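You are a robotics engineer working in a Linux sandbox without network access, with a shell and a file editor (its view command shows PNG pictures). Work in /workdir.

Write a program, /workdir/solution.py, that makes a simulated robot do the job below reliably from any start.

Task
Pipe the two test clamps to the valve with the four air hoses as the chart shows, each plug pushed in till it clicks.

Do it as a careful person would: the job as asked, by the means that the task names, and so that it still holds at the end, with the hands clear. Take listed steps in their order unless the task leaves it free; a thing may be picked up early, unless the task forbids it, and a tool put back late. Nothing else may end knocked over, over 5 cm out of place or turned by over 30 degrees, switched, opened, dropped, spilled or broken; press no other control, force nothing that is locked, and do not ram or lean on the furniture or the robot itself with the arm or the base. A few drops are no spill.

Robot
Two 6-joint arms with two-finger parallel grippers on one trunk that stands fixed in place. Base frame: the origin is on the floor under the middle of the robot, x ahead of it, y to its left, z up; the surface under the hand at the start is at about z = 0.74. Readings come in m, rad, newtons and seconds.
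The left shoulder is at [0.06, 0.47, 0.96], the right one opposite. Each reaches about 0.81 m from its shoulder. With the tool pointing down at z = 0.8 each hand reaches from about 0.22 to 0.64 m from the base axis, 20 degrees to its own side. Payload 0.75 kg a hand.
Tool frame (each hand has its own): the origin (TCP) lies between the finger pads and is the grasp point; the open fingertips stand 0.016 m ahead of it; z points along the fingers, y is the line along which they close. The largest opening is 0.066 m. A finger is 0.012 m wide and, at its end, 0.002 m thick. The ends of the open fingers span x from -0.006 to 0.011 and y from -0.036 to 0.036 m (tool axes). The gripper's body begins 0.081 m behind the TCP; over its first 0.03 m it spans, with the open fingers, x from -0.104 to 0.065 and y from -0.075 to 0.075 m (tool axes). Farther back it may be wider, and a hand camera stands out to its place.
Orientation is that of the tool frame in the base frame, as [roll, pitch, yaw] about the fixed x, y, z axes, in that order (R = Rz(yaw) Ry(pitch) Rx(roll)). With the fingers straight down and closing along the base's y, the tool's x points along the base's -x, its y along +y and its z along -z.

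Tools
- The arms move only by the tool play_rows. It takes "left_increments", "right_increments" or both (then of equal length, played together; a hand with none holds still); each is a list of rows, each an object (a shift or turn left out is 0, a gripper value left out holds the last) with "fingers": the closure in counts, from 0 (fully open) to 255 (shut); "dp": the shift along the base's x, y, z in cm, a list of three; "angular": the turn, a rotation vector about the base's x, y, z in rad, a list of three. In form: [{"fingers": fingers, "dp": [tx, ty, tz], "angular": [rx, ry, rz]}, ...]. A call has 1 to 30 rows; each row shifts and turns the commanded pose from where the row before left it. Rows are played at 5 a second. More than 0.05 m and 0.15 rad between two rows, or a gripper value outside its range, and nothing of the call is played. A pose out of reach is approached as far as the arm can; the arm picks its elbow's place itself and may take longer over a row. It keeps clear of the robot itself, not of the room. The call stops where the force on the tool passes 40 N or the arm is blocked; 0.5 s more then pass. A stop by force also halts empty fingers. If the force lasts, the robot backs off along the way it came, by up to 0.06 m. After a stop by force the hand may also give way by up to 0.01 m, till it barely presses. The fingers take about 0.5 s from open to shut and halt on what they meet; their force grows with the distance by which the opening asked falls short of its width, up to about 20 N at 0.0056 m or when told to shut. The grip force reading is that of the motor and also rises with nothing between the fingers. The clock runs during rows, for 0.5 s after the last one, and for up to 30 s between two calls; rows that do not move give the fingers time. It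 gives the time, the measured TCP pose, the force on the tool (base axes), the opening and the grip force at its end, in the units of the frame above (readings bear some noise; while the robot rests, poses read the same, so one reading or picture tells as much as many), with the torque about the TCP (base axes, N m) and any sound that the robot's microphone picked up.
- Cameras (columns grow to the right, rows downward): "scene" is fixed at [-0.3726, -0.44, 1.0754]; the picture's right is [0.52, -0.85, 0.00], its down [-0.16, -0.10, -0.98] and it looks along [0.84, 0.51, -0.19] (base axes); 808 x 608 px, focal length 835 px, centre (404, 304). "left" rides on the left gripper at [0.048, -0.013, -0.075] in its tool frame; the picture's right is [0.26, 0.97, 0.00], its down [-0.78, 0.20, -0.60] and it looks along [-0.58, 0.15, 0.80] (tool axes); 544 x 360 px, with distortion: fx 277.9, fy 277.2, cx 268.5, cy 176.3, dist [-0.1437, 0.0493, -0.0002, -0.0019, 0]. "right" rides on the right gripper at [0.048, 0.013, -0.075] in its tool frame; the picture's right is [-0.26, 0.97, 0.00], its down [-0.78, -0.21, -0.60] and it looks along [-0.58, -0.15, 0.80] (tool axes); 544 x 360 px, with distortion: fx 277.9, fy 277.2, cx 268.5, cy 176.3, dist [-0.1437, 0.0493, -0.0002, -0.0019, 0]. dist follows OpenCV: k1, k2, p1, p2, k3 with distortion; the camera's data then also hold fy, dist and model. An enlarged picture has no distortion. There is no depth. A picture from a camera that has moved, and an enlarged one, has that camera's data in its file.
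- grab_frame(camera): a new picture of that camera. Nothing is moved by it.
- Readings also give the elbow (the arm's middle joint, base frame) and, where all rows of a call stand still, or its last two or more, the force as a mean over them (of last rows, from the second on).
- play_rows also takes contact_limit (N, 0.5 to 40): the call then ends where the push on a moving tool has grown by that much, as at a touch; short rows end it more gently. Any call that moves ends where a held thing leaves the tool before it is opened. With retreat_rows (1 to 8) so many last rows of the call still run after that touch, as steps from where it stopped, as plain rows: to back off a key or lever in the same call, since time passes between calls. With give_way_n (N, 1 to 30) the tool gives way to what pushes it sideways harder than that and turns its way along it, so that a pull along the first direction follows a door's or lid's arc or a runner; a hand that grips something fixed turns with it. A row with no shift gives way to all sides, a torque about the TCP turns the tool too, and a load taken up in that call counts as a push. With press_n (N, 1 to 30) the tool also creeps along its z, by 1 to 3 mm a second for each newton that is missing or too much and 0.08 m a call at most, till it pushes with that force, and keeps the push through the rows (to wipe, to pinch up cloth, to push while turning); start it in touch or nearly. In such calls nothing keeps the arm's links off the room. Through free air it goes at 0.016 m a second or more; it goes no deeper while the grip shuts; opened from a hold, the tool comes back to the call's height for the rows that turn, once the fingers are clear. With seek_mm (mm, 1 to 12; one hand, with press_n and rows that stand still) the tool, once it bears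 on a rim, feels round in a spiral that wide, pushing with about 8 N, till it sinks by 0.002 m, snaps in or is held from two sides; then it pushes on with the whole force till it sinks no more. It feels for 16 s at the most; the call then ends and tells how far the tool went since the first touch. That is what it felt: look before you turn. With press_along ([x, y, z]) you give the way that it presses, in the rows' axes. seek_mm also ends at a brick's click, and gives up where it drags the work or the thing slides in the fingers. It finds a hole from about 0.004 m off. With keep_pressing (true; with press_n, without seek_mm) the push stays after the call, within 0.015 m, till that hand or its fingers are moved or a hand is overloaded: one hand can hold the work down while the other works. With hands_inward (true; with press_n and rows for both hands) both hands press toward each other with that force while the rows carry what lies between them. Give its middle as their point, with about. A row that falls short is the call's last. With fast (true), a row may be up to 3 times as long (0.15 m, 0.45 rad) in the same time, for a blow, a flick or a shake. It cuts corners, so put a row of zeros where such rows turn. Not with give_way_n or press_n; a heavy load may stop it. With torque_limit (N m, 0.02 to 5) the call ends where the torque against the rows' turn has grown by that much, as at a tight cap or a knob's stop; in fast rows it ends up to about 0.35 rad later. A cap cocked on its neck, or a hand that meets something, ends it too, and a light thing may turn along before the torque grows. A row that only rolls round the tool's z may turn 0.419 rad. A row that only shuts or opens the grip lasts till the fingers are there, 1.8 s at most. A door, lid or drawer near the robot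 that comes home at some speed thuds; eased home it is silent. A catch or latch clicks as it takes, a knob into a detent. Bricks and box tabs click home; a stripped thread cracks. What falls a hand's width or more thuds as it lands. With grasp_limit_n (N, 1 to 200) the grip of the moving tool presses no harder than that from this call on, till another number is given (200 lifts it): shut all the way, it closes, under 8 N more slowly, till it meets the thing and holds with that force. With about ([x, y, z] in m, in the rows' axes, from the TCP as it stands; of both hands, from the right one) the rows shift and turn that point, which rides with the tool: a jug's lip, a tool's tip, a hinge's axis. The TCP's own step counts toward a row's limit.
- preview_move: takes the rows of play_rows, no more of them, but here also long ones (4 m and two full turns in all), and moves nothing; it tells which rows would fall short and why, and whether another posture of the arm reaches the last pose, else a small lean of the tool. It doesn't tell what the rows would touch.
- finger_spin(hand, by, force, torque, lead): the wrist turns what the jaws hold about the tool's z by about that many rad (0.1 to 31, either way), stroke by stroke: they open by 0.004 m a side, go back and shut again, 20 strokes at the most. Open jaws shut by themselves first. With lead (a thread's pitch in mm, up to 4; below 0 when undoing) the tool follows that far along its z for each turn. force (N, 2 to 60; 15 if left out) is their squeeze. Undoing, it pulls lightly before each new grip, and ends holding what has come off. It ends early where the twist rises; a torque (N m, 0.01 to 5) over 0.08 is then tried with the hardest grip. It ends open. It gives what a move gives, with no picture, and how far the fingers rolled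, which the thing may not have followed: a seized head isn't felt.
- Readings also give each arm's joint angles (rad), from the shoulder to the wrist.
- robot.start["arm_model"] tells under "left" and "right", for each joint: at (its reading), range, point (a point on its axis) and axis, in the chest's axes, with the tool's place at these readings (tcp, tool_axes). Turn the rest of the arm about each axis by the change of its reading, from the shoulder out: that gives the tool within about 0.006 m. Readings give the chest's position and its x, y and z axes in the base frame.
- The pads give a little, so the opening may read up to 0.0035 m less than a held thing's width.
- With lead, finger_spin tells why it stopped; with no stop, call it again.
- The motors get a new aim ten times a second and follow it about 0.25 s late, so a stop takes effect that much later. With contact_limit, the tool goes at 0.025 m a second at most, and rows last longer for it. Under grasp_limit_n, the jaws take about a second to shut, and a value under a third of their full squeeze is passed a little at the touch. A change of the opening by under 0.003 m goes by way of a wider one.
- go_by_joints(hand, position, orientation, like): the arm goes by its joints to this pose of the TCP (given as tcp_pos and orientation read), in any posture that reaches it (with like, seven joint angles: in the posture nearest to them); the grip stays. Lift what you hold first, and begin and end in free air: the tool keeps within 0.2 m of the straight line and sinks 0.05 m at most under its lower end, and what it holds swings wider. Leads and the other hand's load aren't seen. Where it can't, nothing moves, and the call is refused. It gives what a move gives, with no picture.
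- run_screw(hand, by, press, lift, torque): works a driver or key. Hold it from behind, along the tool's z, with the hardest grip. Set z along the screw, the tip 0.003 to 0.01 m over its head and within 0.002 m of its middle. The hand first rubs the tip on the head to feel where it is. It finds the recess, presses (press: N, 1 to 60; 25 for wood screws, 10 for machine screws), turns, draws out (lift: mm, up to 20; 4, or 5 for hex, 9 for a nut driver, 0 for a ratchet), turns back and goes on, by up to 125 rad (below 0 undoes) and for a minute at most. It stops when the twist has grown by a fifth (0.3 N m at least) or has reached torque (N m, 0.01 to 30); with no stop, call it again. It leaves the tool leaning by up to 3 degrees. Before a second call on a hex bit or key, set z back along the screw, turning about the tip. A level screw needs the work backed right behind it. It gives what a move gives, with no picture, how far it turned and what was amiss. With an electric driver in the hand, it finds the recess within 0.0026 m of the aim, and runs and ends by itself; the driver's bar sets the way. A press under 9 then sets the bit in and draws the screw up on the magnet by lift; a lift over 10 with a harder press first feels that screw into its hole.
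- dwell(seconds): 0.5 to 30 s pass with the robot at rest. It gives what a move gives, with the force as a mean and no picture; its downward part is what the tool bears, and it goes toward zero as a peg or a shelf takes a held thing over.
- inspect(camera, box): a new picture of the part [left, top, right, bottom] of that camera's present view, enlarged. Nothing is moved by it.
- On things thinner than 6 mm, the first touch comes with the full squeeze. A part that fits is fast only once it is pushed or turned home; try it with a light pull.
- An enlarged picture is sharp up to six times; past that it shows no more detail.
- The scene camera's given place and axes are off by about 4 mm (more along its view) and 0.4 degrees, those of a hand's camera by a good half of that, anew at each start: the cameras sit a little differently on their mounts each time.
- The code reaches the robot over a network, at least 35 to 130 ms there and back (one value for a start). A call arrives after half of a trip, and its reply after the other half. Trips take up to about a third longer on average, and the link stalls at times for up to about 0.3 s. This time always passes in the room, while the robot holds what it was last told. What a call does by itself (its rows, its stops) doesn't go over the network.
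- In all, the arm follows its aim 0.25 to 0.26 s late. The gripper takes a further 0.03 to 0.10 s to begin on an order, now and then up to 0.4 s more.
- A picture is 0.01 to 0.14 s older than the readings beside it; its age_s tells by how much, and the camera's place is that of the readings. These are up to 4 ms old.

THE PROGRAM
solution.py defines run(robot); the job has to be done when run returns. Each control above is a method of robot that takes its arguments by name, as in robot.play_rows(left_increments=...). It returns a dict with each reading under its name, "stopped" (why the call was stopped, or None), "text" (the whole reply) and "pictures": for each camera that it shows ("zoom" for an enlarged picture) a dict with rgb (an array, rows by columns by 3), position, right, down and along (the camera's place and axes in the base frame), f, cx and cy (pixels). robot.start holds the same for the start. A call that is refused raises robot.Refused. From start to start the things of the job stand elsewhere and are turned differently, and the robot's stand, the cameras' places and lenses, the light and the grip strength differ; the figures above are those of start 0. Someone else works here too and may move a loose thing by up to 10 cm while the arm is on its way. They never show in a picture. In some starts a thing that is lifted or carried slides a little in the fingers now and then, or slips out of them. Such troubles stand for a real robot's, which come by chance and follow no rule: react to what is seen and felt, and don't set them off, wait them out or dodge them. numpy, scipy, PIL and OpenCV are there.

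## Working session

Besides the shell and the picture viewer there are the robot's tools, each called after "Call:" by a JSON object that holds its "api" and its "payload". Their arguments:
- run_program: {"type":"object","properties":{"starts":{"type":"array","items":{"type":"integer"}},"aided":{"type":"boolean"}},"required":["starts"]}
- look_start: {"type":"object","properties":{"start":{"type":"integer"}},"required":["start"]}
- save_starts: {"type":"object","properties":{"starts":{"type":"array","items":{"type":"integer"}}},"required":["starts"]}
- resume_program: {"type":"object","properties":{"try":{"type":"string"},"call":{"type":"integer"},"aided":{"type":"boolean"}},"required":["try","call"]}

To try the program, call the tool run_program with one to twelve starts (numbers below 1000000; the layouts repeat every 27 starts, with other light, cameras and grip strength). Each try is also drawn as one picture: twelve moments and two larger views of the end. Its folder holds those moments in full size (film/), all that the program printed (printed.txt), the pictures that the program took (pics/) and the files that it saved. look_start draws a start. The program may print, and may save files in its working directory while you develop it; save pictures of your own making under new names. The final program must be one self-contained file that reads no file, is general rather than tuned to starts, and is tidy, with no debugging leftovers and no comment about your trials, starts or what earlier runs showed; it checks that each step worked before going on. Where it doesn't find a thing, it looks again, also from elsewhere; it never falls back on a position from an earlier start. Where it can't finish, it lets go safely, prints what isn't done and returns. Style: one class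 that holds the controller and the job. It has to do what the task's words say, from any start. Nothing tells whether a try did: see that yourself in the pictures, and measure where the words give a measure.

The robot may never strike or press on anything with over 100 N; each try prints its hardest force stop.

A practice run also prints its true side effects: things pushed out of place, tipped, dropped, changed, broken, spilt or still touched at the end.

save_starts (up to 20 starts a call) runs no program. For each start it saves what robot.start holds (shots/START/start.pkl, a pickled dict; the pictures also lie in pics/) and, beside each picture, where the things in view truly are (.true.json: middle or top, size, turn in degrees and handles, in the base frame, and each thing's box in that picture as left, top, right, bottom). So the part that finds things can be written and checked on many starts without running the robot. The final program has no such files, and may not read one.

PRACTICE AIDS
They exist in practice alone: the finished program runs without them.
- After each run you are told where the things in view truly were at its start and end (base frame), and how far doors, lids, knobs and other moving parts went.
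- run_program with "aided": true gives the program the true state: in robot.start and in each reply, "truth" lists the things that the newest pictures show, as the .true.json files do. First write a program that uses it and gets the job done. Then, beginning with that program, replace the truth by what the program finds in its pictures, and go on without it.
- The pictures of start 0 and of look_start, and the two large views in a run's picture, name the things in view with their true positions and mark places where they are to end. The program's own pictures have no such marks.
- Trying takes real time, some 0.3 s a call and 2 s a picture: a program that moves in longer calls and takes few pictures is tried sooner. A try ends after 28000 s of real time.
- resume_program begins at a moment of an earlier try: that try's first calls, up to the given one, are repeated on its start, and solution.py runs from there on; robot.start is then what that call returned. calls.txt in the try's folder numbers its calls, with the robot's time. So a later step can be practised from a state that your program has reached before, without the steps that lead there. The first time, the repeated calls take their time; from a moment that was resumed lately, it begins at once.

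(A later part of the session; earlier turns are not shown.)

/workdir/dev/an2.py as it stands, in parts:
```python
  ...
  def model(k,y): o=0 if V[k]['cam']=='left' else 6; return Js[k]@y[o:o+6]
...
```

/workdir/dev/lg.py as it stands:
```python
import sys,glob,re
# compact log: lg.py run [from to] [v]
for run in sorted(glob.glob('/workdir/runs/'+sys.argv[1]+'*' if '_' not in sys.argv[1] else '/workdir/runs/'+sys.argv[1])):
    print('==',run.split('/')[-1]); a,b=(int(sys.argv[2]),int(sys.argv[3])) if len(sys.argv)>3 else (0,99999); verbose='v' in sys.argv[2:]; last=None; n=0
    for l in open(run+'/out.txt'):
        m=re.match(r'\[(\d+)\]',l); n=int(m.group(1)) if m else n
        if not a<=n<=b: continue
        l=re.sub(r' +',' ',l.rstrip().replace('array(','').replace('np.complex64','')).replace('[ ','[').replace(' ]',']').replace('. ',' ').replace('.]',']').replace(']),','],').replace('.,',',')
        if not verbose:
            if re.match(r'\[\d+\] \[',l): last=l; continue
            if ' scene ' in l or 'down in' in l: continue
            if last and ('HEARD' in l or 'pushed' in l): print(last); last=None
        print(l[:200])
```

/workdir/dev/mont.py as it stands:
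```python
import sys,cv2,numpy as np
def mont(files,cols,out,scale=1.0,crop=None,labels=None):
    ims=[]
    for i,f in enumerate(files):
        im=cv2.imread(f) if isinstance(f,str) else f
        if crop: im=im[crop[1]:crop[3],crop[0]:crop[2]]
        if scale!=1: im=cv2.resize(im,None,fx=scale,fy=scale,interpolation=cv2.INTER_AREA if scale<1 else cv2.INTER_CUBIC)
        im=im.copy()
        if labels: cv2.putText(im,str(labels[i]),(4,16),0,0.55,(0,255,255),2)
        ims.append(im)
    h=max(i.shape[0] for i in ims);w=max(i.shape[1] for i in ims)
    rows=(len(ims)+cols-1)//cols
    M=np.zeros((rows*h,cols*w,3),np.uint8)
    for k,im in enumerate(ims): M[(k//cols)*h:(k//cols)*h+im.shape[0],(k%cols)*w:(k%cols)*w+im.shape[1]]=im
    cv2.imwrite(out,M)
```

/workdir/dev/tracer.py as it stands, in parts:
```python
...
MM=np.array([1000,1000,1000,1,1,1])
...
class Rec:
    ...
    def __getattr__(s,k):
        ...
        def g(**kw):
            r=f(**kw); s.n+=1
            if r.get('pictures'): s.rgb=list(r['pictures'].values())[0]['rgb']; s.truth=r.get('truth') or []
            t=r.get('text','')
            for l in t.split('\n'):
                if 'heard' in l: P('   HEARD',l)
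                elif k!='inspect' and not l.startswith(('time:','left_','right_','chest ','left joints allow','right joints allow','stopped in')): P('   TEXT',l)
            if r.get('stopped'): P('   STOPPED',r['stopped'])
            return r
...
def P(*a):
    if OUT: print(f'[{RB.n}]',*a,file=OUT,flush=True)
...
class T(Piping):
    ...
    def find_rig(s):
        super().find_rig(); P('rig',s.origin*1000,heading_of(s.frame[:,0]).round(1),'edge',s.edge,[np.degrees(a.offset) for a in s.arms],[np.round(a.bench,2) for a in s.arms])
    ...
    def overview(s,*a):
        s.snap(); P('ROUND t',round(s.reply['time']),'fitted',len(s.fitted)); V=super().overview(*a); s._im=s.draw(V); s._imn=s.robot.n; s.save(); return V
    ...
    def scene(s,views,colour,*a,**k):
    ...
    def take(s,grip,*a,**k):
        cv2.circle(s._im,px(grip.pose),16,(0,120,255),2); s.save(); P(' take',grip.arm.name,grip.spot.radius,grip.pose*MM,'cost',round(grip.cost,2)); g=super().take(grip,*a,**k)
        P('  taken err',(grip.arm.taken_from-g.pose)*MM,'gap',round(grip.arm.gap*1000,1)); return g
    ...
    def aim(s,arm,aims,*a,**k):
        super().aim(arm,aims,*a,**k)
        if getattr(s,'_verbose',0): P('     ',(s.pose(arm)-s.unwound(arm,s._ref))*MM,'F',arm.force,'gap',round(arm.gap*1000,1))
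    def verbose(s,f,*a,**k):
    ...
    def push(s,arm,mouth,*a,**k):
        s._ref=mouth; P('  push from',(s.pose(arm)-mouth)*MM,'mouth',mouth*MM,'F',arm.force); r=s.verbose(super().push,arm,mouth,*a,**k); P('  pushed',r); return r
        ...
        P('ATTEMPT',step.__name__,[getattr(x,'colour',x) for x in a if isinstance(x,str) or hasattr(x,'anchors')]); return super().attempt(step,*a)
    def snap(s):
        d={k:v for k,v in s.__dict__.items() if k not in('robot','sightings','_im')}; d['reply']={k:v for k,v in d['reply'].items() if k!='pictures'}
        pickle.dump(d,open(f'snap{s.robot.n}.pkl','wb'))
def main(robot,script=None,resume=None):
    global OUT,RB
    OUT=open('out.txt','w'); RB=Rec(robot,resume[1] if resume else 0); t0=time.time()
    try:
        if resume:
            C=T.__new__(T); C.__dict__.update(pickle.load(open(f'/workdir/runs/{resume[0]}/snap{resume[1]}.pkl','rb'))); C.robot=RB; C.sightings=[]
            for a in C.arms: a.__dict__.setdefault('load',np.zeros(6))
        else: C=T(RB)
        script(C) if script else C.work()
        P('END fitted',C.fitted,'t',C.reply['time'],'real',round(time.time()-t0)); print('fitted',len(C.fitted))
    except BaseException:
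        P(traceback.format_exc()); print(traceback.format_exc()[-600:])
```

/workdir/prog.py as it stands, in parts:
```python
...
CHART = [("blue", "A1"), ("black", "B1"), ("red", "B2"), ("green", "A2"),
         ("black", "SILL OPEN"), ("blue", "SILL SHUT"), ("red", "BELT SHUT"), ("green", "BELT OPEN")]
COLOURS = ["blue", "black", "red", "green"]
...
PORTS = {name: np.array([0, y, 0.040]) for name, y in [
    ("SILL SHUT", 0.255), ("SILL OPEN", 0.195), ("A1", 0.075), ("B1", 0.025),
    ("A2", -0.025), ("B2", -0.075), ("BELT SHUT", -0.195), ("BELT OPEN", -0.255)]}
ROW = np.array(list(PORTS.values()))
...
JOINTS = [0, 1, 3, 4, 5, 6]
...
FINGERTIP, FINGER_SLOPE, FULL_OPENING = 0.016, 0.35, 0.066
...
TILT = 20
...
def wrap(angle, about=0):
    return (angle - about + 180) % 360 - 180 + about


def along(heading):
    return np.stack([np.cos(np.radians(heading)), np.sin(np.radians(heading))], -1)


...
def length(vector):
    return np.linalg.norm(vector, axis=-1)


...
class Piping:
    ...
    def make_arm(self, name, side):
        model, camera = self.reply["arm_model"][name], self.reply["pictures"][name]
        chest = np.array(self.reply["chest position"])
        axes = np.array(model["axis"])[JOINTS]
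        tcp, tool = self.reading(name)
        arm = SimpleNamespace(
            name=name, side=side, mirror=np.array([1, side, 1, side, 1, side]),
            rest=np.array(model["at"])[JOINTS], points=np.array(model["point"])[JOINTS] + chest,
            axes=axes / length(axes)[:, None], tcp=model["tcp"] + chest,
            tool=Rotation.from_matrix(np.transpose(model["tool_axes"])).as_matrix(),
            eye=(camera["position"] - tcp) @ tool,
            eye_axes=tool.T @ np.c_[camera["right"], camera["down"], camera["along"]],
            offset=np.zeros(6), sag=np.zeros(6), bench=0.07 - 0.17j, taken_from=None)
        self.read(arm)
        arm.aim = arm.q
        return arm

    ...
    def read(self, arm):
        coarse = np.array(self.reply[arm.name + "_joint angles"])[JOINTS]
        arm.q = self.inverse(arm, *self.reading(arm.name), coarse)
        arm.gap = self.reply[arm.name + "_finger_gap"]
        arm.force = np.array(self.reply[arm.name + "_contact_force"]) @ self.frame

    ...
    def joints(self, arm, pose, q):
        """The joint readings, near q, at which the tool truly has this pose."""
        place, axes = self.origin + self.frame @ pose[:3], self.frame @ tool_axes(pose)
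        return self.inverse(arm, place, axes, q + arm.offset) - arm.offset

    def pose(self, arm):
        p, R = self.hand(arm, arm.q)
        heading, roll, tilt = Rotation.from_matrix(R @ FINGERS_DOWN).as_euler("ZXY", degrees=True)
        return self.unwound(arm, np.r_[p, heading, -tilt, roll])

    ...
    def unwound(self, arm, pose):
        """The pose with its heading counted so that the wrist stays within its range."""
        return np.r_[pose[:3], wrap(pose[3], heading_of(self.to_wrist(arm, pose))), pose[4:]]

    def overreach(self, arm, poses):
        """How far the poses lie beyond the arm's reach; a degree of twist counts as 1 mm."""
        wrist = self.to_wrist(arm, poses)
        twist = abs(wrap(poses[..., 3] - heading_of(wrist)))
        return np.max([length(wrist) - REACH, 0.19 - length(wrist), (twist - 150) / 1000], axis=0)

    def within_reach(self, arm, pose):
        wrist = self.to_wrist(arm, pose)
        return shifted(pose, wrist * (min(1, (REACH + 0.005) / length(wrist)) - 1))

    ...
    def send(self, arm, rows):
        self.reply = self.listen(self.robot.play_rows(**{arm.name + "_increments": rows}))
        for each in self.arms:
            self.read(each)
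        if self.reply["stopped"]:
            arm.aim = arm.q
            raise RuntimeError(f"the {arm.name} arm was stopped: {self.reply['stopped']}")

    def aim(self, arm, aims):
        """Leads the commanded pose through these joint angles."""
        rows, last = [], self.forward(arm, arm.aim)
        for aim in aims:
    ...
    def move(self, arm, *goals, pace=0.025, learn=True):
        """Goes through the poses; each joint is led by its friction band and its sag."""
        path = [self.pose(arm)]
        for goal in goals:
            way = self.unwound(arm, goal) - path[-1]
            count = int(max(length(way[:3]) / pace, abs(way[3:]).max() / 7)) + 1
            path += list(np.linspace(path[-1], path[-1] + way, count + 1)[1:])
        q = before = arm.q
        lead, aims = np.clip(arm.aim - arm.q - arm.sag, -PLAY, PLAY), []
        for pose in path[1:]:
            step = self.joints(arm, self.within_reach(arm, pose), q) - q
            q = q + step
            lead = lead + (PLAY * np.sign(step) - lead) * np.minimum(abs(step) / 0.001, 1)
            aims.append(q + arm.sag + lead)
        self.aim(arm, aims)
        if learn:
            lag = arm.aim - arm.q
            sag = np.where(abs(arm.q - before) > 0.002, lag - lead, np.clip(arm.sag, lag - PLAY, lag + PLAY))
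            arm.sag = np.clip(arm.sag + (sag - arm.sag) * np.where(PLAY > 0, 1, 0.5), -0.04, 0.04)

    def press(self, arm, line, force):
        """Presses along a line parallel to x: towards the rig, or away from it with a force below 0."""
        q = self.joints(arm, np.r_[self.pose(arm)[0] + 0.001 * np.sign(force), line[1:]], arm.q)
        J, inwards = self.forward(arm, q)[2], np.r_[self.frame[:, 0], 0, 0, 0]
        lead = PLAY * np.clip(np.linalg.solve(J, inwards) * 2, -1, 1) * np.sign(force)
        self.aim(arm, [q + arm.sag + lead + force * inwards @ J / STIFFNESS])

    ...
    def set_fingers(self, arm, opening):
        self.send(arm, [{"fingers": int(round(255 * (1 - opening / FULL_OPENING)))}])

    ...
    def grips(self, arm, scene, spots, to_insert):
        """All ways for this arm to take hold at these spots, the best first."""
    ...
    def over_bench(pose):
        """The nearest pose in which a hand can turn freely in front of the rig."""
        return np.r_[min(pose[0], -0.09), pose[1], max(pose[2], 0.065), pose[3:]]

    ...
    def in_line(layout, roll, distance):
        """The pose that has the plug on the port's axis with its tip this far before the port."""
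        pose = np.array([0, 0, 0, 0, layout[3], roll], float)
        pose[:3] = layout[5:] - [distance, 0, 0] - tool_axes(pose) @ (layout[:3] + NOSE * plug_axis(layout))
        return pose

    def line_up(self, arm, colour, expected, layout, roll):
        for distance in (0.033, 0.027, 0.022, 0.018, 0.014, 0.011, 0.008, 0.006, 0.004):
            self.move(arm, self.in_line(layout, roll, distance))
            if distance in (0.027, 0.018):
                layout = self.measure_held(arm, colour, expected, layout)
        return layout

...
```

```bash
cd /workdir; cp prog.py src/prog_017.py; python3 - <<'E'
s=open('prog.py').read()
s=s.replace("""            offset=np.zeros(6), sag=np.zeros(6),""","""            limits=(np.array(model["range"])[JOINTS] + [0.1, -0.1]).T,
            offset=np.zeros(6), sag=np.zeros(6),""")
s=s.replace("""            raise RuntimeError(f"the {arm.name} arm was stopped: {self.reply['stopped']}")
""","""            raise RuntimeError(f"the {arm.name} arm was stopped: {self.reply['stopped']}")
        if "out of reach" in self.reply["text"]:
            arm.aim = arm.q + arm.sag
            raise RuntimeError(f"the {arm.name} arm fell short")
""")
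s=s.replace("step = self.joints(arm, self.within_reach(arm, pose), q) - q","step = np.clip(self.joints(arm, self.within_reach(arm, pose), q), *arm.limits) - q")
s=s.replace("""int(round(255 * (1 - opening / FULL_OPENING)))""","""max(int(round(255 * (1 - opening / FULL_OPENING))), 0)""")
open('prog.py','w').write(s)
s=open('dev/tracer.py').read()
s=s.replace("""            for a in C.arms: a.__dict__.setdefault('load',np.zeros(6))""","""            for a in C.arms: a.__dict__.setdefault('limits',(np.array([[-3.05433, 3.05433], [-1.81514, 1.22173], [0.03491, 3.10669], [-3.05433, 3.05433], [-1.8326, 2.19911], [-3.05433, 3.05433]])+[.1,-.1]).T)""")
s=s.replace("""    def snap(s):""","""    def shot(s,tag=''):
        r=s.robot.grab_frame(camera='scene'); cv2.imwrite(f'v{s.robot.n:04d}_scene.jpg',r['pictures']['scene']['rgb'][...,::-1])
        P('  shot',tag,[(t['name'].split()[0],*np.round(((np.array(t['centre'])-s.origin)@s.frame)*1000).astype(int).tolist(),int(wrap(t['yaw']+90))) for t in r.get('truth') or [] if 'plug' in t['name']])
    def snap(s):""")
open('dev/tracer.py','w').write(s)
E
cat > solution.py <<'E'
import sys; sys.path[:0]=['/workdir','/workdir/dev']
import tracer
from tracer import *
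def script(C):
    C.find_rig()
    V=C.overview(0)
    best=[]
    for colour in COLOURS:
        S=C.scene(V,colour)
        for p in S.plugs:
            if S.arm.side*p.place[1]>0.05:
                g=C.grips(S.arm,S,[p],True)
                if g: best.append((g[0].cost,colour,g[0]))
    _,colour,grip=min(best,key=lambda b:b[0])
    name=[n for c,n in CHART if c==colour][0]; port=PORTS[name]
    arm=C.take(grip,colour).arm; m=arm.mirror
    tracer.P(colour,name); C.shot('taken')
    yp=port[1]*arm.side
    p=C.pose(arm)*m
    way=[np.r_[p[0],p[1]-0.1,0.3,p[3],20,0],[-0.1,0.3,0.5,45,30,0],[-0.05,yp+0.38,0.5,-45,30,0],[-0.06,yp+0.3,0.42,-45,30,0],[-0.08,yp+0.13,0.28,-40,25,0],[-0.09,yp+0.02,0.14,-20,20,0],[-0.075,yp,0.055,0,20,0]]
    for w in way:
        C.move(arm,np.array(w)*m); tracer.P(C.pose(arm)*MM,np.round(arm.q,2).tolist(),arm.gap); C.shot()
    layout = expected = np.r_[0.002, 0, 0.0103, TILT, 0, port]
    layout=C.line_up(arm,colour,expected,layout,0); C.shot()
def run(robot): tracer.main(robot,script)
E
```

```text
(no output)
```

Call:
{"api": "run_program", "payload": {"starts": [1,2,5], "aided": true}}

```text
start 1: the program ran to its end; ended at 90 s after 75 calls; force stops 0; side effects: rig blue a is still touched; picture: runs/020_start1/film.png
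truly, at the start (base frame, m): blue air hose middle [0.463, 0.145, 0.743]; blue hose plug middle [0.454, 0.383, 0.747], turned 4.0 degrees; blue hose plug middle [0.483, -0.092, 0.747], turned -176.0 degrees; black air hose middle [0.42, -0.08, 0.743]; black hose plug middle [0.425, 0.158, 0.747], turned 0.0 degrees; black hose plug middle [0.426, -0.318, 0.747], turned -180.0 degrees; green air hose middle [0.375, 0.213, 0.743]; green hose plug middle [0.374, 0.451, 0.747], turned 2.0 degrees; green hose plug middle [0.388, -0.024, 0.747], turned -178.0 degrees; red air hose middle [0.364, 0.012, 0.743]; red hose plug middle [0.351, 0.25, 0.747], turned 5.0 degrees; red hose plug middle [0.388, -0.225, 0.747], turned -176.0 degrees
truly, at the end (base frame, m): blue air hose middle [0.394, 0.3, 0.755]; blue hose plug middle [0.501, 0.136, 0.778], turned -89.0 degrees; blue hose plug middle [0.401, 0.531, 0.748], turned -11.0 degrees; black air hose middle [0.419, -0.079, 0.743]; black hose plug middle [0.421, 0.159, 0.748], turned 2.0 degrees; black hose plug middle [0.426, -0.318, 0.748], turned -180.0 degrees; green air hose middle [0.375, 0.213, 0.743]; green hose plug middle [0.373, 0.451, 0.748], turned 2.0 degrees; green hose plug middle [0.389, -0.025, 0.748], turned -178.0 degrees; red air hose middle [0.364, 0.012, 0.743]; red hose plug middle [0.351, 0.25, 0.748], turned 5.0 degrees; red hose plug middle [0.388, -0.225, 0.747], turned -176.0 degrees; hose chart middle [0.856, 0.031, 0.873], turned -106.0 degrees
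fitted 0

start 2: the program ran to its end; ended at 98 s after 76 calls; force stops 0; side effects: rig blue a is still touched; picture: runs/020_start2/film.png
truly, at the start (base frame, m): blue air hose middle [0.46, -0.048, 0.743]; blue hose plug middle [0.462, 0.19, 0.747], turned 1.0 degrees; blue hose plug middle [0.468, -0.286, 0.747], turned -179.0 degrees; black air hose middle [0.403, -0.021, 0.743]; black hose plug middle [0.416, 0.217, 0.747], turned -2.0 degrees; black hose plug middle [0.403, -0.259, 0.747], turned 178.0 degrees; green air hose middle [0.365, 0.105, 0.743]; green hose plug middle [0.382, 0.342, 0.747], turned -3.0 degrees; green hose plug middle [0.359, -0.133, 0.747], turned 177.0 degrees; red air hose middle [0.322, -0.042, 0.743]; red hose plug middle [0.331, 0.196, 0.747], turned -1.0 degrees; red hose plug middle [0.324, -0.28, 0.747], turned 179.0 degrees
truly, at the end (base frame, m): blue air hose middle [0.355, 0.232, 0.757]; blue hose plug middle [0.5, 0.086, 0.779], turned -90.0 degrees; black air hose middle [0.402, -0.021, 0.743]; black hose plug middle [0.416, 0.217, 0.747], turned -4.0 degrees; black hose plug middle [0.403, -0.259, 0.748], turned 178.0 degrees; green air hose middle [0.365, 0.105, 0.743]; green hose plug middle [0.382, 0.342, 0.747], turned -3.0 degrees; green hose plug middle [0.359, -0.133, 0.747], turned 177.0 degrees; red air hose middle [0.322, -0.042, 0.744]; red hose plug middle [0.331, 0.196, 0.748], turned -1.0 degrees; red hose plug middle [0.325, -0.28, 0.747], turned 179.0 degrees; hose chart middle [0.858, 0.031, 0.873], turned -98.0 degrees
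fitted 0

start 5: the program ran to its end; ended at 90 s after 75 calls; force stops 0; side effects: rig black a is still touched; picture: runs/020_start5/film.png
truly, at the start (base frame, m): blue air hose middle [0.345, 0.034, 0.746]; blue hose plug middle [0.261, 0.256, 0.747], turned 31.0 degrees; blue hose plug middle [0.389, -0.199, 0.747], turned -179.0 degrees; black air hose middle [0.307, 0.026, 0.746]; black hose plug middle [0.371, 0.253, 0.747], turned -4.0 degrees; green air hose middle [0.302, -0.056, 0.745]; green hose plug middle [0.364, -0.287, 0.747], turned -169.0 degrees; red air hose middle [0.276, -0.033, 0.743]; red hose plug middle [0.328, 0.199, 0.747], turned -13.0 degrees; red hose plug middle [0.243, -0.269, 0.747], turned 171.0 degrees
truly, at the end (base frame, m): blue air hose middle [0.296, 0.034, 0.748]; blue hose plug middle [0.375, 0.242, 0.748], turned -35.0 degrees; blue hose plug middle [0.346, -0.184, 0.748], turned -147.0 degrees; black air hose middle [0.266, 0.14, 0.751]; black hose plug middle [0.403, -0.013, 0.773], turned -91.0 degrees; green air hose middle [0.302, -0.057, 0.745]; green hose plug middle [0.229, 0.169, 0.748], turned 27.0 degrees; green hose plug middle [0.347, -0.29, 0.748], turned -176.0 degrees; red air hose middle [0.28, -0.033, 0.743]; red hose plug middle [0.353, 0.192, 0.748], turned -26.0 degrees; red hose plug middle [0.244, -0.267, 0.748], turned 169.0 degrees; hose chart middle [0.761, -0.138, 0.873], turned -88.0 degrees
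fitted 0
```

```bash
cd /workdir; python3 dev/lg.py 020 33 999 | cut -c1-220; python3 - <<'E'
import sys,glob; sys.path.insert(0,'dev')
from mont import mont
import cv2
ims=[]
for r in sorted(glob.glob('runs/020*')):
    for f in sorted(glob.glob(r+'/v*scene.jpg'))[1:9]: ims.append(cv2.resize(cv2.imread(f),None,fx=.55,fy=.55,interpolation=cv2.INTER_AREA)[60:])
mont(ims,4,'tmp/p1.png',1,None,['']*len(ims))
E
```

```text
== 020_start1
[36] close [-74.7 316 17.1 93.3 20 0] open 25 cost 0.0
[48] taken err [1 -0.8 2.2 -0.2 0 -0.3] gap 13.5
[48] blue A1
[49] TEXT taken
[49] shot taken [('blue', -74, 307, 44, 93), ('blue', -53, -165, 8, -86), ('black', -109, 95, 7, 90), ('black', -113, -381, 7, -90), ('green', -156, 389, 7, 92), ('green', -148, -86, 7, -88), ('red', 
[51] TEXT taken
[51] shot [('blue', -70, 204, 287, 93), ('blue', -96, -135, 8, -102), ('black', -109, 95, 8, 90), ('black', -113, -381, 8, -90), ('green', -156, 389, 7, 92), ('green', -148, -86, 7, -88), ('red', -182
[53] TEXT taken
[53] shot [('blue', -93, 300, 494, 44), ('blue', -227, 327, 79, -155), ('black', -113, 96, 8, 92), ('black', -113, -381, 8, -90), ('green', -156, 389, 7, 92), ('green', -148, -86, 7, -88), ('red', -18
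[55] TEXT taken
[55] shot [('blue', -43, 444, 486, -44), ('blue', -67, 463, 57, 129), ('black', -113, 96, 8, 92), ('black', -113, -381, 8, -90), ('green', -156, 389, 7, 92), ('green', -148, -86, 7, -88), ('red', -182
[57] TEXT taken
[57] shot [('blue', -63, 363, 410, -45), ('blue', -121, 468, 22, 140), ('black', -113, 96, 8, 92), ('black', -113, -381, 8, -90), ('green', -156, 389, 7, 92), ('green', -148, -86, 7, -88), ('red', -18
[59] TEXT taken
[59] shot [('blue', -84, 196, 265, -41), ('blue', -82, 540, 9, 70), ('black', -113, 96, 8, 92), ('black', -113, -381, 8, -90), ('green', -156, 389, 7, 92), ('green', -148, -86, 7, -88), ('red', -182, 
[61] TEXT taken
[61] shot [('blue', -87, 86, 128, -21), ('blue', -132, 495, 8, 78), ('black', -113, 96, 8, 92), ('black', -113, -381, 8, -90), ('green', -156, 389, 8, 92), ('green', -147, -86, 8, -88), ('red', -182, 
[63] TEXT taken
[63] shot [('blue', -69, 68, 43, -1), ('blue', -128, 471, 8, 79), ('black', -113, 96, 8, 92), ('black', -113, -381, 8, -90), ('green', -157, 389, 8, 92), ('green', -148, -87, 8, -88), ('red', -182, 18
[66] held [2.6 0.4 11.5 17.8 -0.1] port [1.6 75.2 39.6] pose [-58.2 73.9 50.9 0.2 20.6 -0.4] gap 13.7 1.3
[69] held [2.4 0.4 11.7 17.9 -0.2] port [1.3 74.8 39.9] pose [-49.3 74.8 51.5 0.2 17.8 -0.1] gap 13.7 1.3
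[75] TEXT taken
[75] shot [('blue', -33, 72, 38, 1), ('blue', -128, 468, 8, 79), ('black', -113, 96, 8, 92), ('black', -113, -381, 8, -90), ('green', -157, 389, 8, 92), ('green', -147, -87, 8, -88), ('red', -182, 188
[75] END fitted [] t 90.1 real 124
== 020_start2
[36] close [-72.2 173.6 17.1 90.7 20 0] open 25 cost 0.0
[49] taken err [1.7 0.7 1.2 -0.2 -0.3 -0.1] gap 13.5
[49] blue A1
[50] TEXT taken
[50] shot taken [('blue', -63, 166, 44, 91), ('blue', -62, -306, 7, -89), ('black', -110, 205, 6, 88), ('black', -127, -271, 6, -92), ('green', -143, 331, 6, 87), ('green', -170, -144, 6, -93), ('red'
[52] TEXT taken
[52] shot [('blue', -112, 122, 253, 90), ('blue', -77, -254, 7, -85), ('black', -110, 205, 6, 88), ('black', -127, -271, 6, -92), ('green', -143, 331, 6, 87), ('green', -170, -144, 6, -93), ('red', -1
[54] TEXT taken
[54] shot [('blue', -95, 313, 488, 45), ('blue', -219, 263, 65, -145), ('black', -110, 205, 6, 86), ('black', -127, -271, 7, -92), ('green', -143, 331, 6, 87), ('green', -170, -144, 6, -93), ('red', -
[56] TEXT taken
[56] shot [('blue', -33, 452, 485, -43), ('blue', -89, 534, 56, 129), ('black', -110, 205, 6, 86), ('black', -127, -271, 7, -92), ('green', -143, 331, 6, 87), ('green', -170, -144, 6, -93), ('red', -1
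[58] TEXT taken
[58] shot [('blue', -56, 369, 412, -44), ('blue', -126, 481, 22, 137), ('black', -110, 205, 6, 86), ('black', -127, -271, 7, -92), ('green', -143, 331, 6, 87), ('green', -170, -144, 6, -93), ('red', -
[60] TEXT taken
[60] shot [('blue', -76, 202, 264, -41), ('blue', -111, 545, 7, 77), ('black', -110, 205, 6, 86), ('black', -127, -271, 7, -92), ('green', -143, 331, 6, 87), ('green', -170, -144, 6, -93), ('red', -19
[62] TEXT taken
[62] shot [('blue', -82, 87, 130, -21), ('blue', -202, 477, 7, 81), ('black', -110, 205, 6, 86), ('black', -127, -271, 7, -92), ('green', -143, 331, 6, 87), ('green', -170, -144, 6, -93), ('red', -195
[64] TEXT taken
[64] shot [('blue', -64, 70, 46, 0), ('blue', -203, 460, 7, 84), ('black', -110, 205, 6, 86), ('black', -127, -271, 7, -92), ('green', -143, 331, 6, 87), ('green', -170, -144, 6, -93), ('red', -195, 1
[67] held [2.8 2.2 10 17 -0.1] port [-0.1 76.2 40.1] pose [-58.8 74.3 49.8 0.3 20.7 -0.3] gap 13.5 1.6
[70] held [2.8 2.2 10 16.6 -0.2] port [-0.1 76 40] pose [-49.8 75 49.5 0.1 17 -0.1] gap 13.5 1.6
[76] TEXT taken
[76] shot [('blue', -27, 74, 38, 0), ('blue', -205, 447, 7, 83), ('black', -110, 205, 6, 86), ('black', -127, -271, 7, -92), ('green', -143, 331, 6, 87), ('green', -170, -144, 6, -93), ('red', -195, 1
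[76] END fitted [] t 97.4 real 131
== 020_start5
[36] close [-65.1 290.2 17.1 85.4 20 0] open 25 cost 0.0
[48] taken err [2.6 -2.5 5.1 -0.4 -0.1 -0.4] gap 13.5
[48] black B1
[49] TEXT taken
[49] shot taken [('blue', -154, 303, 9, 107), ('blue', -33, -158, 9, -80), ('black', -65, 277, 48, 85), ('green', -76, -247, 9, -79), ('red', -111, 240, 9, 77), ('red', -198, -228, 8, -99)]
[51] TEXT taken
[51] shot [('blue', -174, 279, 9, 93), ('blue', -36, -152, 11, -23), ('black', -65, 177, 283, 84), ('green', -78, -247, 9, -79), ('red', -111, 240, 9, 77), ('red', -198, -228, 9, -99)]
[53] TEXT taken
[53] shot [('blue', -64, 282, 9, 54), ('blue', -95, -143, 9, -57), ('black', -90, 297, 498, 42), ('black', -172, 299, 70, -154), ('green', -90, -250, 9, -84), ('red', -86, 232, 9, 64), ('red', -197, -
[55] TEXT taken
[55] shot [('blue', -64, 282, 9, 54), ('blue', -95, -143, 9, -57), ('black', -50, 403, 489, -44), ('green', -90, -250, 9, -84), ('red', -86, 232, 9, 64), ('red', -197, -226, 9, -101)]
[57] TEXT taken
[57] shot [('blue', -64, 282, 9, 54), ('blue', -95, -143, 9, -57), ('black', -68, 322, 411, -46), ('green', -90, -250, 9, -84), ('red', -86, 232, 9, 64), ('red', -197, -226, 9, -101)]
[59] TEXT taken
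[59] shot [('blue', -64, 282, 9, 54), ('blue', -95, -143, 9, -57), ('black', -88, 151, 265, -42), ('green', -90, -250, 9, -84), ('red', -86, 232, 9, 64), ('red', -197, -226, 9, -101)]
[61] TEXT taken
[61] shot [('blue', -64, 282, 9, 54), ('blue', -95, -143, 9, -57), ('black', -94, 41, 127, -22), ('green', -90, -250, 9, -84), ('red', -86, 232, 9, 64), ('red', -197, -226, 9, -101)]
[63] TEXT taken
[63] shot [('blue', -64, 282, 9, 54), ('blue', -95, -143, 9, -57), ('black', -74, 23, 42, -1), ('green', -90, -250, 9, -84), ('red', -86, 232, 9, 64), ('red', -197, -226, 9, -101)]
[66] held [2.9 0.4 11.5 19.9 -0.2] port [2.7 25.3 38.7] pose [-59.7 24 49.5 0 20.2 -0.2] gap 13.7 1.6
[69] held [3 0.4 11.3 20 -0.2] port [2.4 25.1 38.8] pose [-48.8 26.2 48 0.3 19.5 0.1] gap 13.7 1.7
[75] TEXT taken
[75] shot [('blue', -64, 282, 9, 55), ('blue', -95, -144, 9, -57), ('black', -37, 27, 34, -1), ('green', -94, -250, 9, -86), ('red', -86, 232, 9, 64), ('red', -197, -226, 9, -101)]
[75] END fitted [] t 90.2 real 138
```

View /workdir/tmp/p1.png

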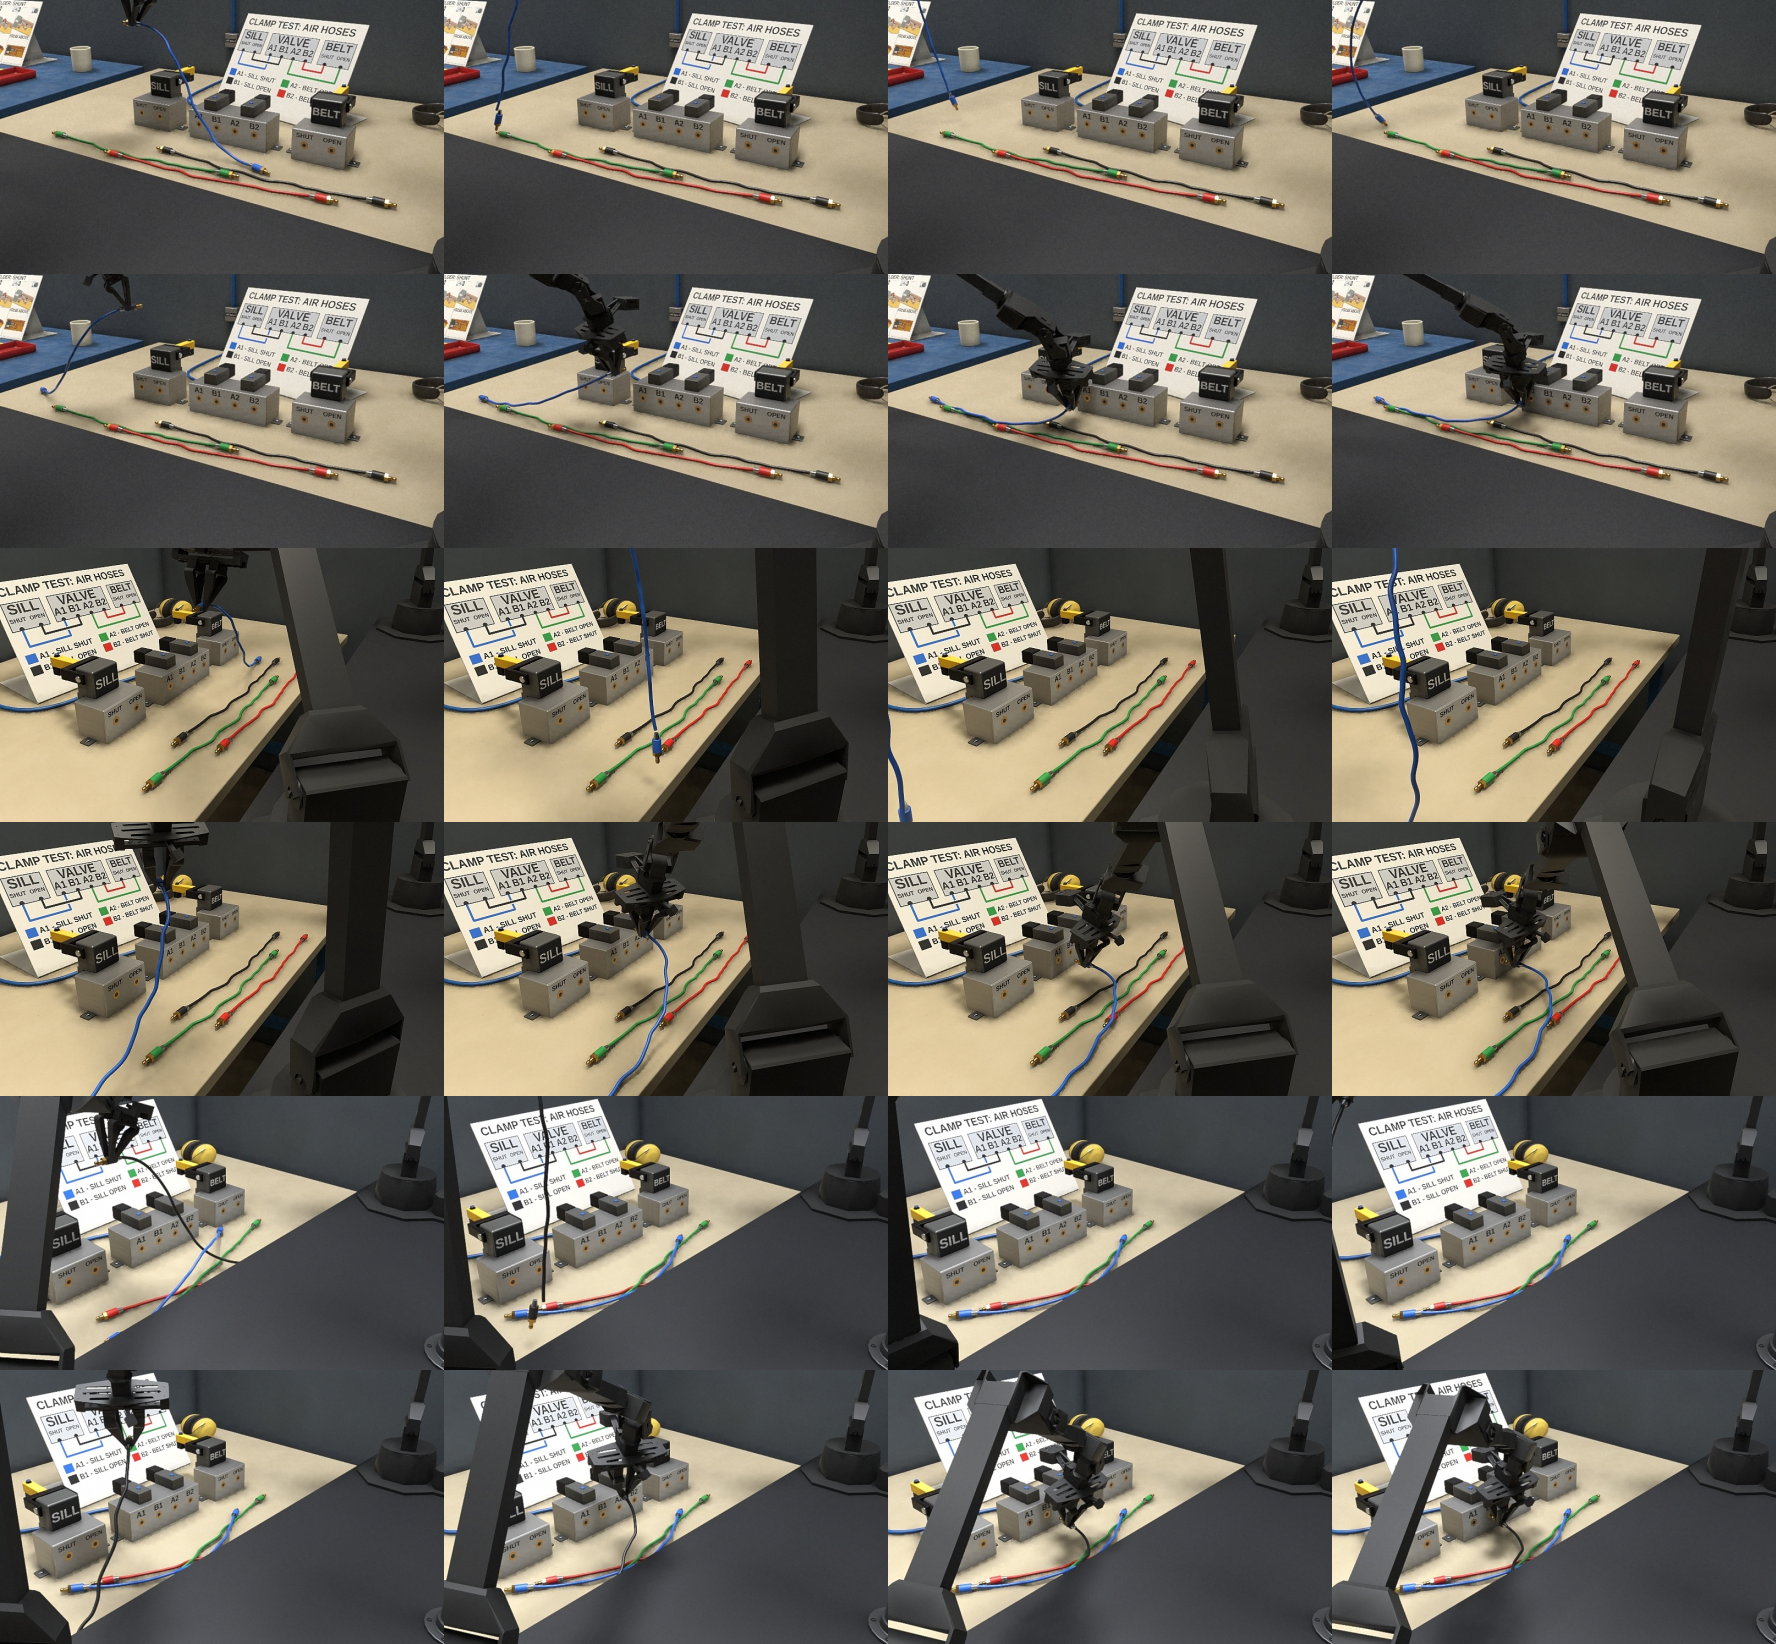

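```bash
cd /workdir; sed -i "s/elif k!='inspect' and/elif k not in('inspect','grab_frame') and/" dev/tracer.py; cat > solution.py <<'E'
import sys; sys.path[:0]=['/workdir','/workdir/dev']
import tracer
from tracer import *
def script(C):
    C.find_rig()
    V=C.overview(0)
    colour='blue'; S=C.scene(V,colour); p=max(S.plugs,key=lambda p:p.place[1])
    grip=C.grips(S.arm,S,[p],True)[0]
    arm=C.take(grip,colour).arm; m=arm.mirror; C.snap()
    yp=0.025
    p=C.pose(arm)*m
    C.move(arm,np.r_[p[0],p[1]-0.1,0.3,p[3],20,0],np.array([-0.08,0.4,0.5,80,40,0]),np.array([-0.04,0.4,0.5,0,45,0]),pace=0.02)
    def tail():
        r=C.robot.grab_frame(camera='scene'); cv2.imwrite(f'v{C.robot.n:04d}_scene.jpg',r['pictures']['scene']['rgb'][...,::-1])
        return [(*np.round(((np.array(t['centre'])-C.origin)@C.frame)*1000).astype(int).tolist(),int(wrap(t['yaw']+90))) for t in r.get('truth') or [] if t['name']=='blue hose plug' and t['centre'][1]>C.origin[1]+C.pose(arm)[1]+0.05]
    end=[[-0.075,0,0.06,0,20,0],[-0.045,0,0.052,0,20,0]]
    variants={
     'a':[[-0.06,.33,.5,-90,40,0],[-0.06,.2,.38,-90,30,0],[-0.08,.05,.24,-90,25,0],[-0.1,-.04,.12,-70,20,0],[-0.09,-.03,.08,-35,20,0]],
     'b':[[-0.02,.33,.5,-105,40,0],[-0.05,.2,.38,-105,30,0],[-0.1,.05,.24,-105,25,0],[-0.15,-.05,.12,-90,20,0],[-0.11,-.04,.08,-40,20,0]],
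     'c':[[-0.04,.33,.5,-70,40,0],[-0.05,.2,.38,-70,30,0],[-0.06,.07,.25,-60,25,0],[-0.07,0,.15,-40,20,0]],
     'd':[[-0.04,.30,.5,-90,40,0],[-0.05,.15,.38,-90,30,0],[-0.06,.03,.26,-70,25,0],[-0.06,0,.18,0,20,0]],
     'e':[[-0.04,.30,.5,-90,40,0],[-0.05,.15,.38,-90,30,0],[-0.08,0,.2,-90,25,0],[-0.14,-.07,.06,-90,20,0],[-0.11,-.05,.06,-45,20,0]],
     'f':[[-0.04,.38,.5,-90,40,0],[-0.05,.25,.38,-90,30,0],[-0.07,.1,.24,-90,25,0],[-0.08,.0,.1,-70,20,0]],
    }
    for rep in range(2):
      for k,way in variants.items():
        way=[np.array(w)+[0,yp,0,0,0,0] for w in way+end]
        C.move(arm,*way[:3],pace=0.02); t1=tail() if rep==0 else ''
        C.move(arm,*way[3:],pace=0.02); tracer.P(k,t1,tail())
        C.move(arm,way[-2],np.array([-0.08,0.15,0.3,-45,30,0]),np.array([-0.04,0.4,0.5,0,45,0]),pace=0.02)
    tracer.P(arm.gap)
def run(robot): tracer.main(robot,script)
E
```

```text
(no output)
```

Call:
{"api": "run_program", "payload": {"starts": [1,3], "aided": true}}

```text
start 1: the program ran to its end; ended at 318 s after 127 calls; force stops 0; side effects: rig blue a is still touched; picture: runs/021_start1/film.png
truly, at the start (base frame, m): blue air hose middle [0.463, 0.145, 0.743]; blue hose plug middle [0.454, 0.383, 0.747], turned 4.0 degrees; blue hose plug middle [0.483, -0.092, 0.747], turned -176.0 degrees; black air hose middle [0.42, -0.08, 0.743]; black hose plug middle [0.425, 0.158, 0.747], turned 0.0 degrees; black hose plug middle [0.426, -0.318, 0.747], turned -180.0 degrees; green air hose middle [0.375, 0.213, 0.743]; green hose plug middle [0.374, 0.451, 0.747], turned 2.0 degrees; green hose plug middle [0.388, -0.024, 0.747], turned -178.0 degrees; red air hose middle [0.364, 0.012, 0.743]; red hose plug middle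 [0.351, 0.25, 0.747], turned 5.0 degrees; red hose plug middle [0.388, -0.225, 0.747], turned -176.0 degrees
truly, at the end (base frame, m): blue air hose middle [0.467, 0.463, 1.004]; blue hose plug middle [0.507, 0.459, 1.237], turned -98.0 degrees; blue hose plug middle [0.458, 0.461, 0.766], turned 77.0 degrees; black air hose middle [0.436, -0.082, 0.743]; black hose plug middle [0.467, 0.153, 0.748], turned -3.0 degrees; black hose plug middle [0.426, -0.319, 0.748], turned -179.0 degrees; green air hose middle [0.356, 0.217, 0.743]; green hose plug middle [0.371, 0.453, 0.748], turned -10.0 degrees; green hose plug middle [0.384, -0.018, 0.748], turned -173.0 degrees; red air hose middle [0.357, 0.022, 0.743]; red hose plug middle [0.319, 0.257, 0.748], turned 13.0 degrees; red hose plug middle [0.387, -0.215, 0.748], turned -176.0 degrees
fitted 0

start 3: the program ran to its end; ended at 317 s after 125 calls; force stops 0; side effects: rig blue a is still touched; picture: runs/021_start3/film.png
truly, at the start (base frame, m): blue air hose middle [0.451, 0.098, 0.743]; blue hose plug middle [0.453, 0.336, 0.747], turned 1.0 degrees; blue hose plug middle [0.46, -0.14, 0.747], turned -179.0 degrees; black air hose middle [0.434, -0.096, 0.743]; black hose plug middle [0.421, 0.142, 0.747], turned 4.0 degrees; black hose plug middle [0.458, -0.333, 0.747], turned -176.0 degrees; green air hose middle [0.492, 0.038, 0.743]; green hose plug middle [0.504, 0.276, 0.747], turned -2.0 degrees; green hose plug middle [0.491, -0.2, 0.747], turned 178.0 degrees; red air hose middle [0.317, -0.069, 0.743]; red hose plug middle [0.311, 0.169, 0.747], turned 3.0 degrees; red hose plug middle [0.334, -0.307, 0.747], turned -177.0 degrees
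truly, at the end (base frame, m): blue air hose middle [0.441, 0.414, 1.026]; blue hose plug middle [0.515, 0.407, 1.235], turned -92.0 degrees; blue hose plug middle [0.436, 0.42, 0.789], turned 83.0 degrees; black air hose middle [0.434, -0.096, 0.743]; black hose plug middle [0.421, 0.142, 0.748], turned 4.0 degrees; black hose plug middle [0.458, -0.333, 0.748], turned -176.0 degrees; green air hose middle [0.492, 0.038, 0.743]; green hose plug middle [0.504, 0.276, 0.747], turned -2.0 degrees; green hose plug middle [0.491, -0.2, 0.748], turned 178.0 degrees; red air hose middle [0.319, -0.069, 0.743]; red hose plug middle [0.325, 0.168, 0.748], turned -1.0 degrees; red hose plug middle [0.335, -0.306, 0.748], turned -177.0 degrees
fitted 0
```

```bash
cd /workdir; python3 dev/lg.py 021 45 999 | cut -c1-220
```

```text
== 021_start1
[49] taken err [3.6 -0.5 3.1 -0.3 -0.4 -0.6] gap 13.5
[56] a [(9, 470, 11, 69)] [(-26, 395, 8, 57)]
[63] b [(-135, 471, 8, 98)] [(-130, 423, 8, 81)]
[69] c [(7, 462, 8, 63)] [(-33, 398, 8, 56)]
[76] d [(-114, 436, 8, 91)] [(-125, 395, 8, 71)]
[83] e [(-51, 436, 8, 83)] [(-57, 402, 8, 61)]
[90] f [(-100, 508, 8, 98)] [(-105, 419, 8, 74)]
[96] a [(-118, 419, 8, 75)]
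[102] b [(-107, 411, 8, 70)]
[107] c [(-100, 421, 8, 74)]
[113] d [(-126, 409, 8, 71)]
[119] e [(-71, 401, 8, 64)]
[125] f [(-122, 422, 8, 77)]
[127] 0.0135
[127] END fitted [] t 317.7 real 535
== 021_start3
[47] taken err [1.6 -1.9 5.3 -0.5 -0.3 -0.4] gap 13.7
[54] a [(-80, 490, 11, 85)] [(-91, 411, 8, 64)]
[61] b [(-25, 470, 8, 76)] [(-50, 409, 8, 59)]
[67] c [(-54, 491, 9, 82)] [(-88, 412, 8, 61)]
[74] d [(-63, 444, 8, 78)] [(-162, 371, 8, 54)]
[81] e [(-87, 454, 8, 87)] [(-92, 413, 8, 65)]
[88] f [(-94, 528, 8, 91)] [(-121, 417, 8, 68)]
[94] a [(-108, 415, 8, 66)]
[100] b [(-85, 409, 8, 62)]
[105] c [(-108, 414, 8, 65)]
[111] d [(-135, 375, 8, 52)]
[117] e [(-102, 414, 8, 65)]
[123] f [(-125, 417, 8, 68)]
[125] 0.0137
[125] END fitted [] t 317.4 real 520
```

```bash
cd /workdir; python3 - <<'E'
s=open('dev/tracer.py').read()
s=s.replace("""        if getattr(s,'_verbose',0): P('     ',(s.pose(arm)-s.unwound(arm,s._ref))*MM,'F',arm.force,'gap',round(arm.gap*1000,1))""",
"""        if getattr(s,'_verbose',0): P('     ',(s.pose(arm)-s.unwound(arm,s._ref))*MM,'F',arm.force,'gap',round(arm.gap*1000,1),'tip',s.true_tip(arm))
    def true_tip(s,arm):
        tcp=s.origin+s.frame@s.pose(arm)[:3]
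        ts=[t for t in s.reply.get('truth') or [] if 'plug' in t['name'] and length(np.array(t['centre'])-tcp)<0.025]
        if not ts: return None
        t=ts[0]; o=np.array([min((.435,.485,.535),key=lambda v:abs(v-s.origin[0])),min((-.04,.01,.05),key=lambda v:abs(v-s.origin[1])),.74])
        c=np.array(t['centre']); port=min(ROW+o,key=lambda p:length(p-c)); h=wrap(t['yaw']+90)
        return np.r_[(c+np.r_[.0285*along(h),0]-port)*1000,h]""")
open('dev/tracer.py','w').write(s)
E
cat > solution.py <<'E'
import sys; sys.path[:0]=['/workdir','/workdir/dev']
import tracer
from tracer import *
def script(C):
    C.find_rig()
    V=C.overview(0)
    colour='red'; S=C.scene(V,colour); p=min(S.plugs,key=lambda p:p.place[1])
    grip=C.grips(S.arm,S,[p],True)[0]
    arm=C.take(grip,colour).arm; m=arm.mirror
    yp=0.075
    p=C.pose(arm)*m
    way=[np.r_[p[0],p[1]-0.1,0.3,p[3],20,0],[-0.08,0.4,0.5,80,40,0],[-0.04,0.4,0.5,0,45,0],[-0.04,yp+.33,.5,-70,40,0],[-0.06,yp+.07,.25,-60,25,0],[-0.07,yp,.15,-40,20,0],[-0.075,yp,0.06,0,20,0]]
    C.move(arm,*(np.array(way)*m),pace=0.02); C.snap()
    tracer.P([t for t in C.reply.get('truth') or [] if 'plug' in t['name']][:1])
    layout=None
    for name in ['B2','BELT SHUT','A2','BELT OPEN','BELT SHUT','B2']:
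        port=PORTS[name]
        expected = np.r_[0.002, 0, 0.0103, TILT, 0, port]
        layout = expected if layout is None else np.r_[layout[:5],port]
        rolls = -arm.side * np.arange(0, 31, 5)
        roll = next((r for r in rolls if C.overreach(arm, C.in_line(layout, r, -0.03)) < 0), rolls[-1])
        tracer.P('PORT',name,roll)
        C.move(arm,C.over_bench(C.in_line(layout,roll,.055)),C.in_line(layout,roll,.04))
        layout=C.line_up(arm,colour,expected,layout,roll); mouth=C.in_line(layout,roll,0)
        tracer.P('tip',C.true_tip(arm))
        if C.push(arm,mouth):
            for f in (8,12,16,20,24):
                C.press(arm,mouth,-f)
                if 'pop' in C.heard: break
            C.aim(arm,[arm.q+arm.sag])
        C.move(arm,C.in_line(layout,roll,.05),learn=False)
def run(robot): tracer.main(robot,script)
E
```

```text
(no output)
```

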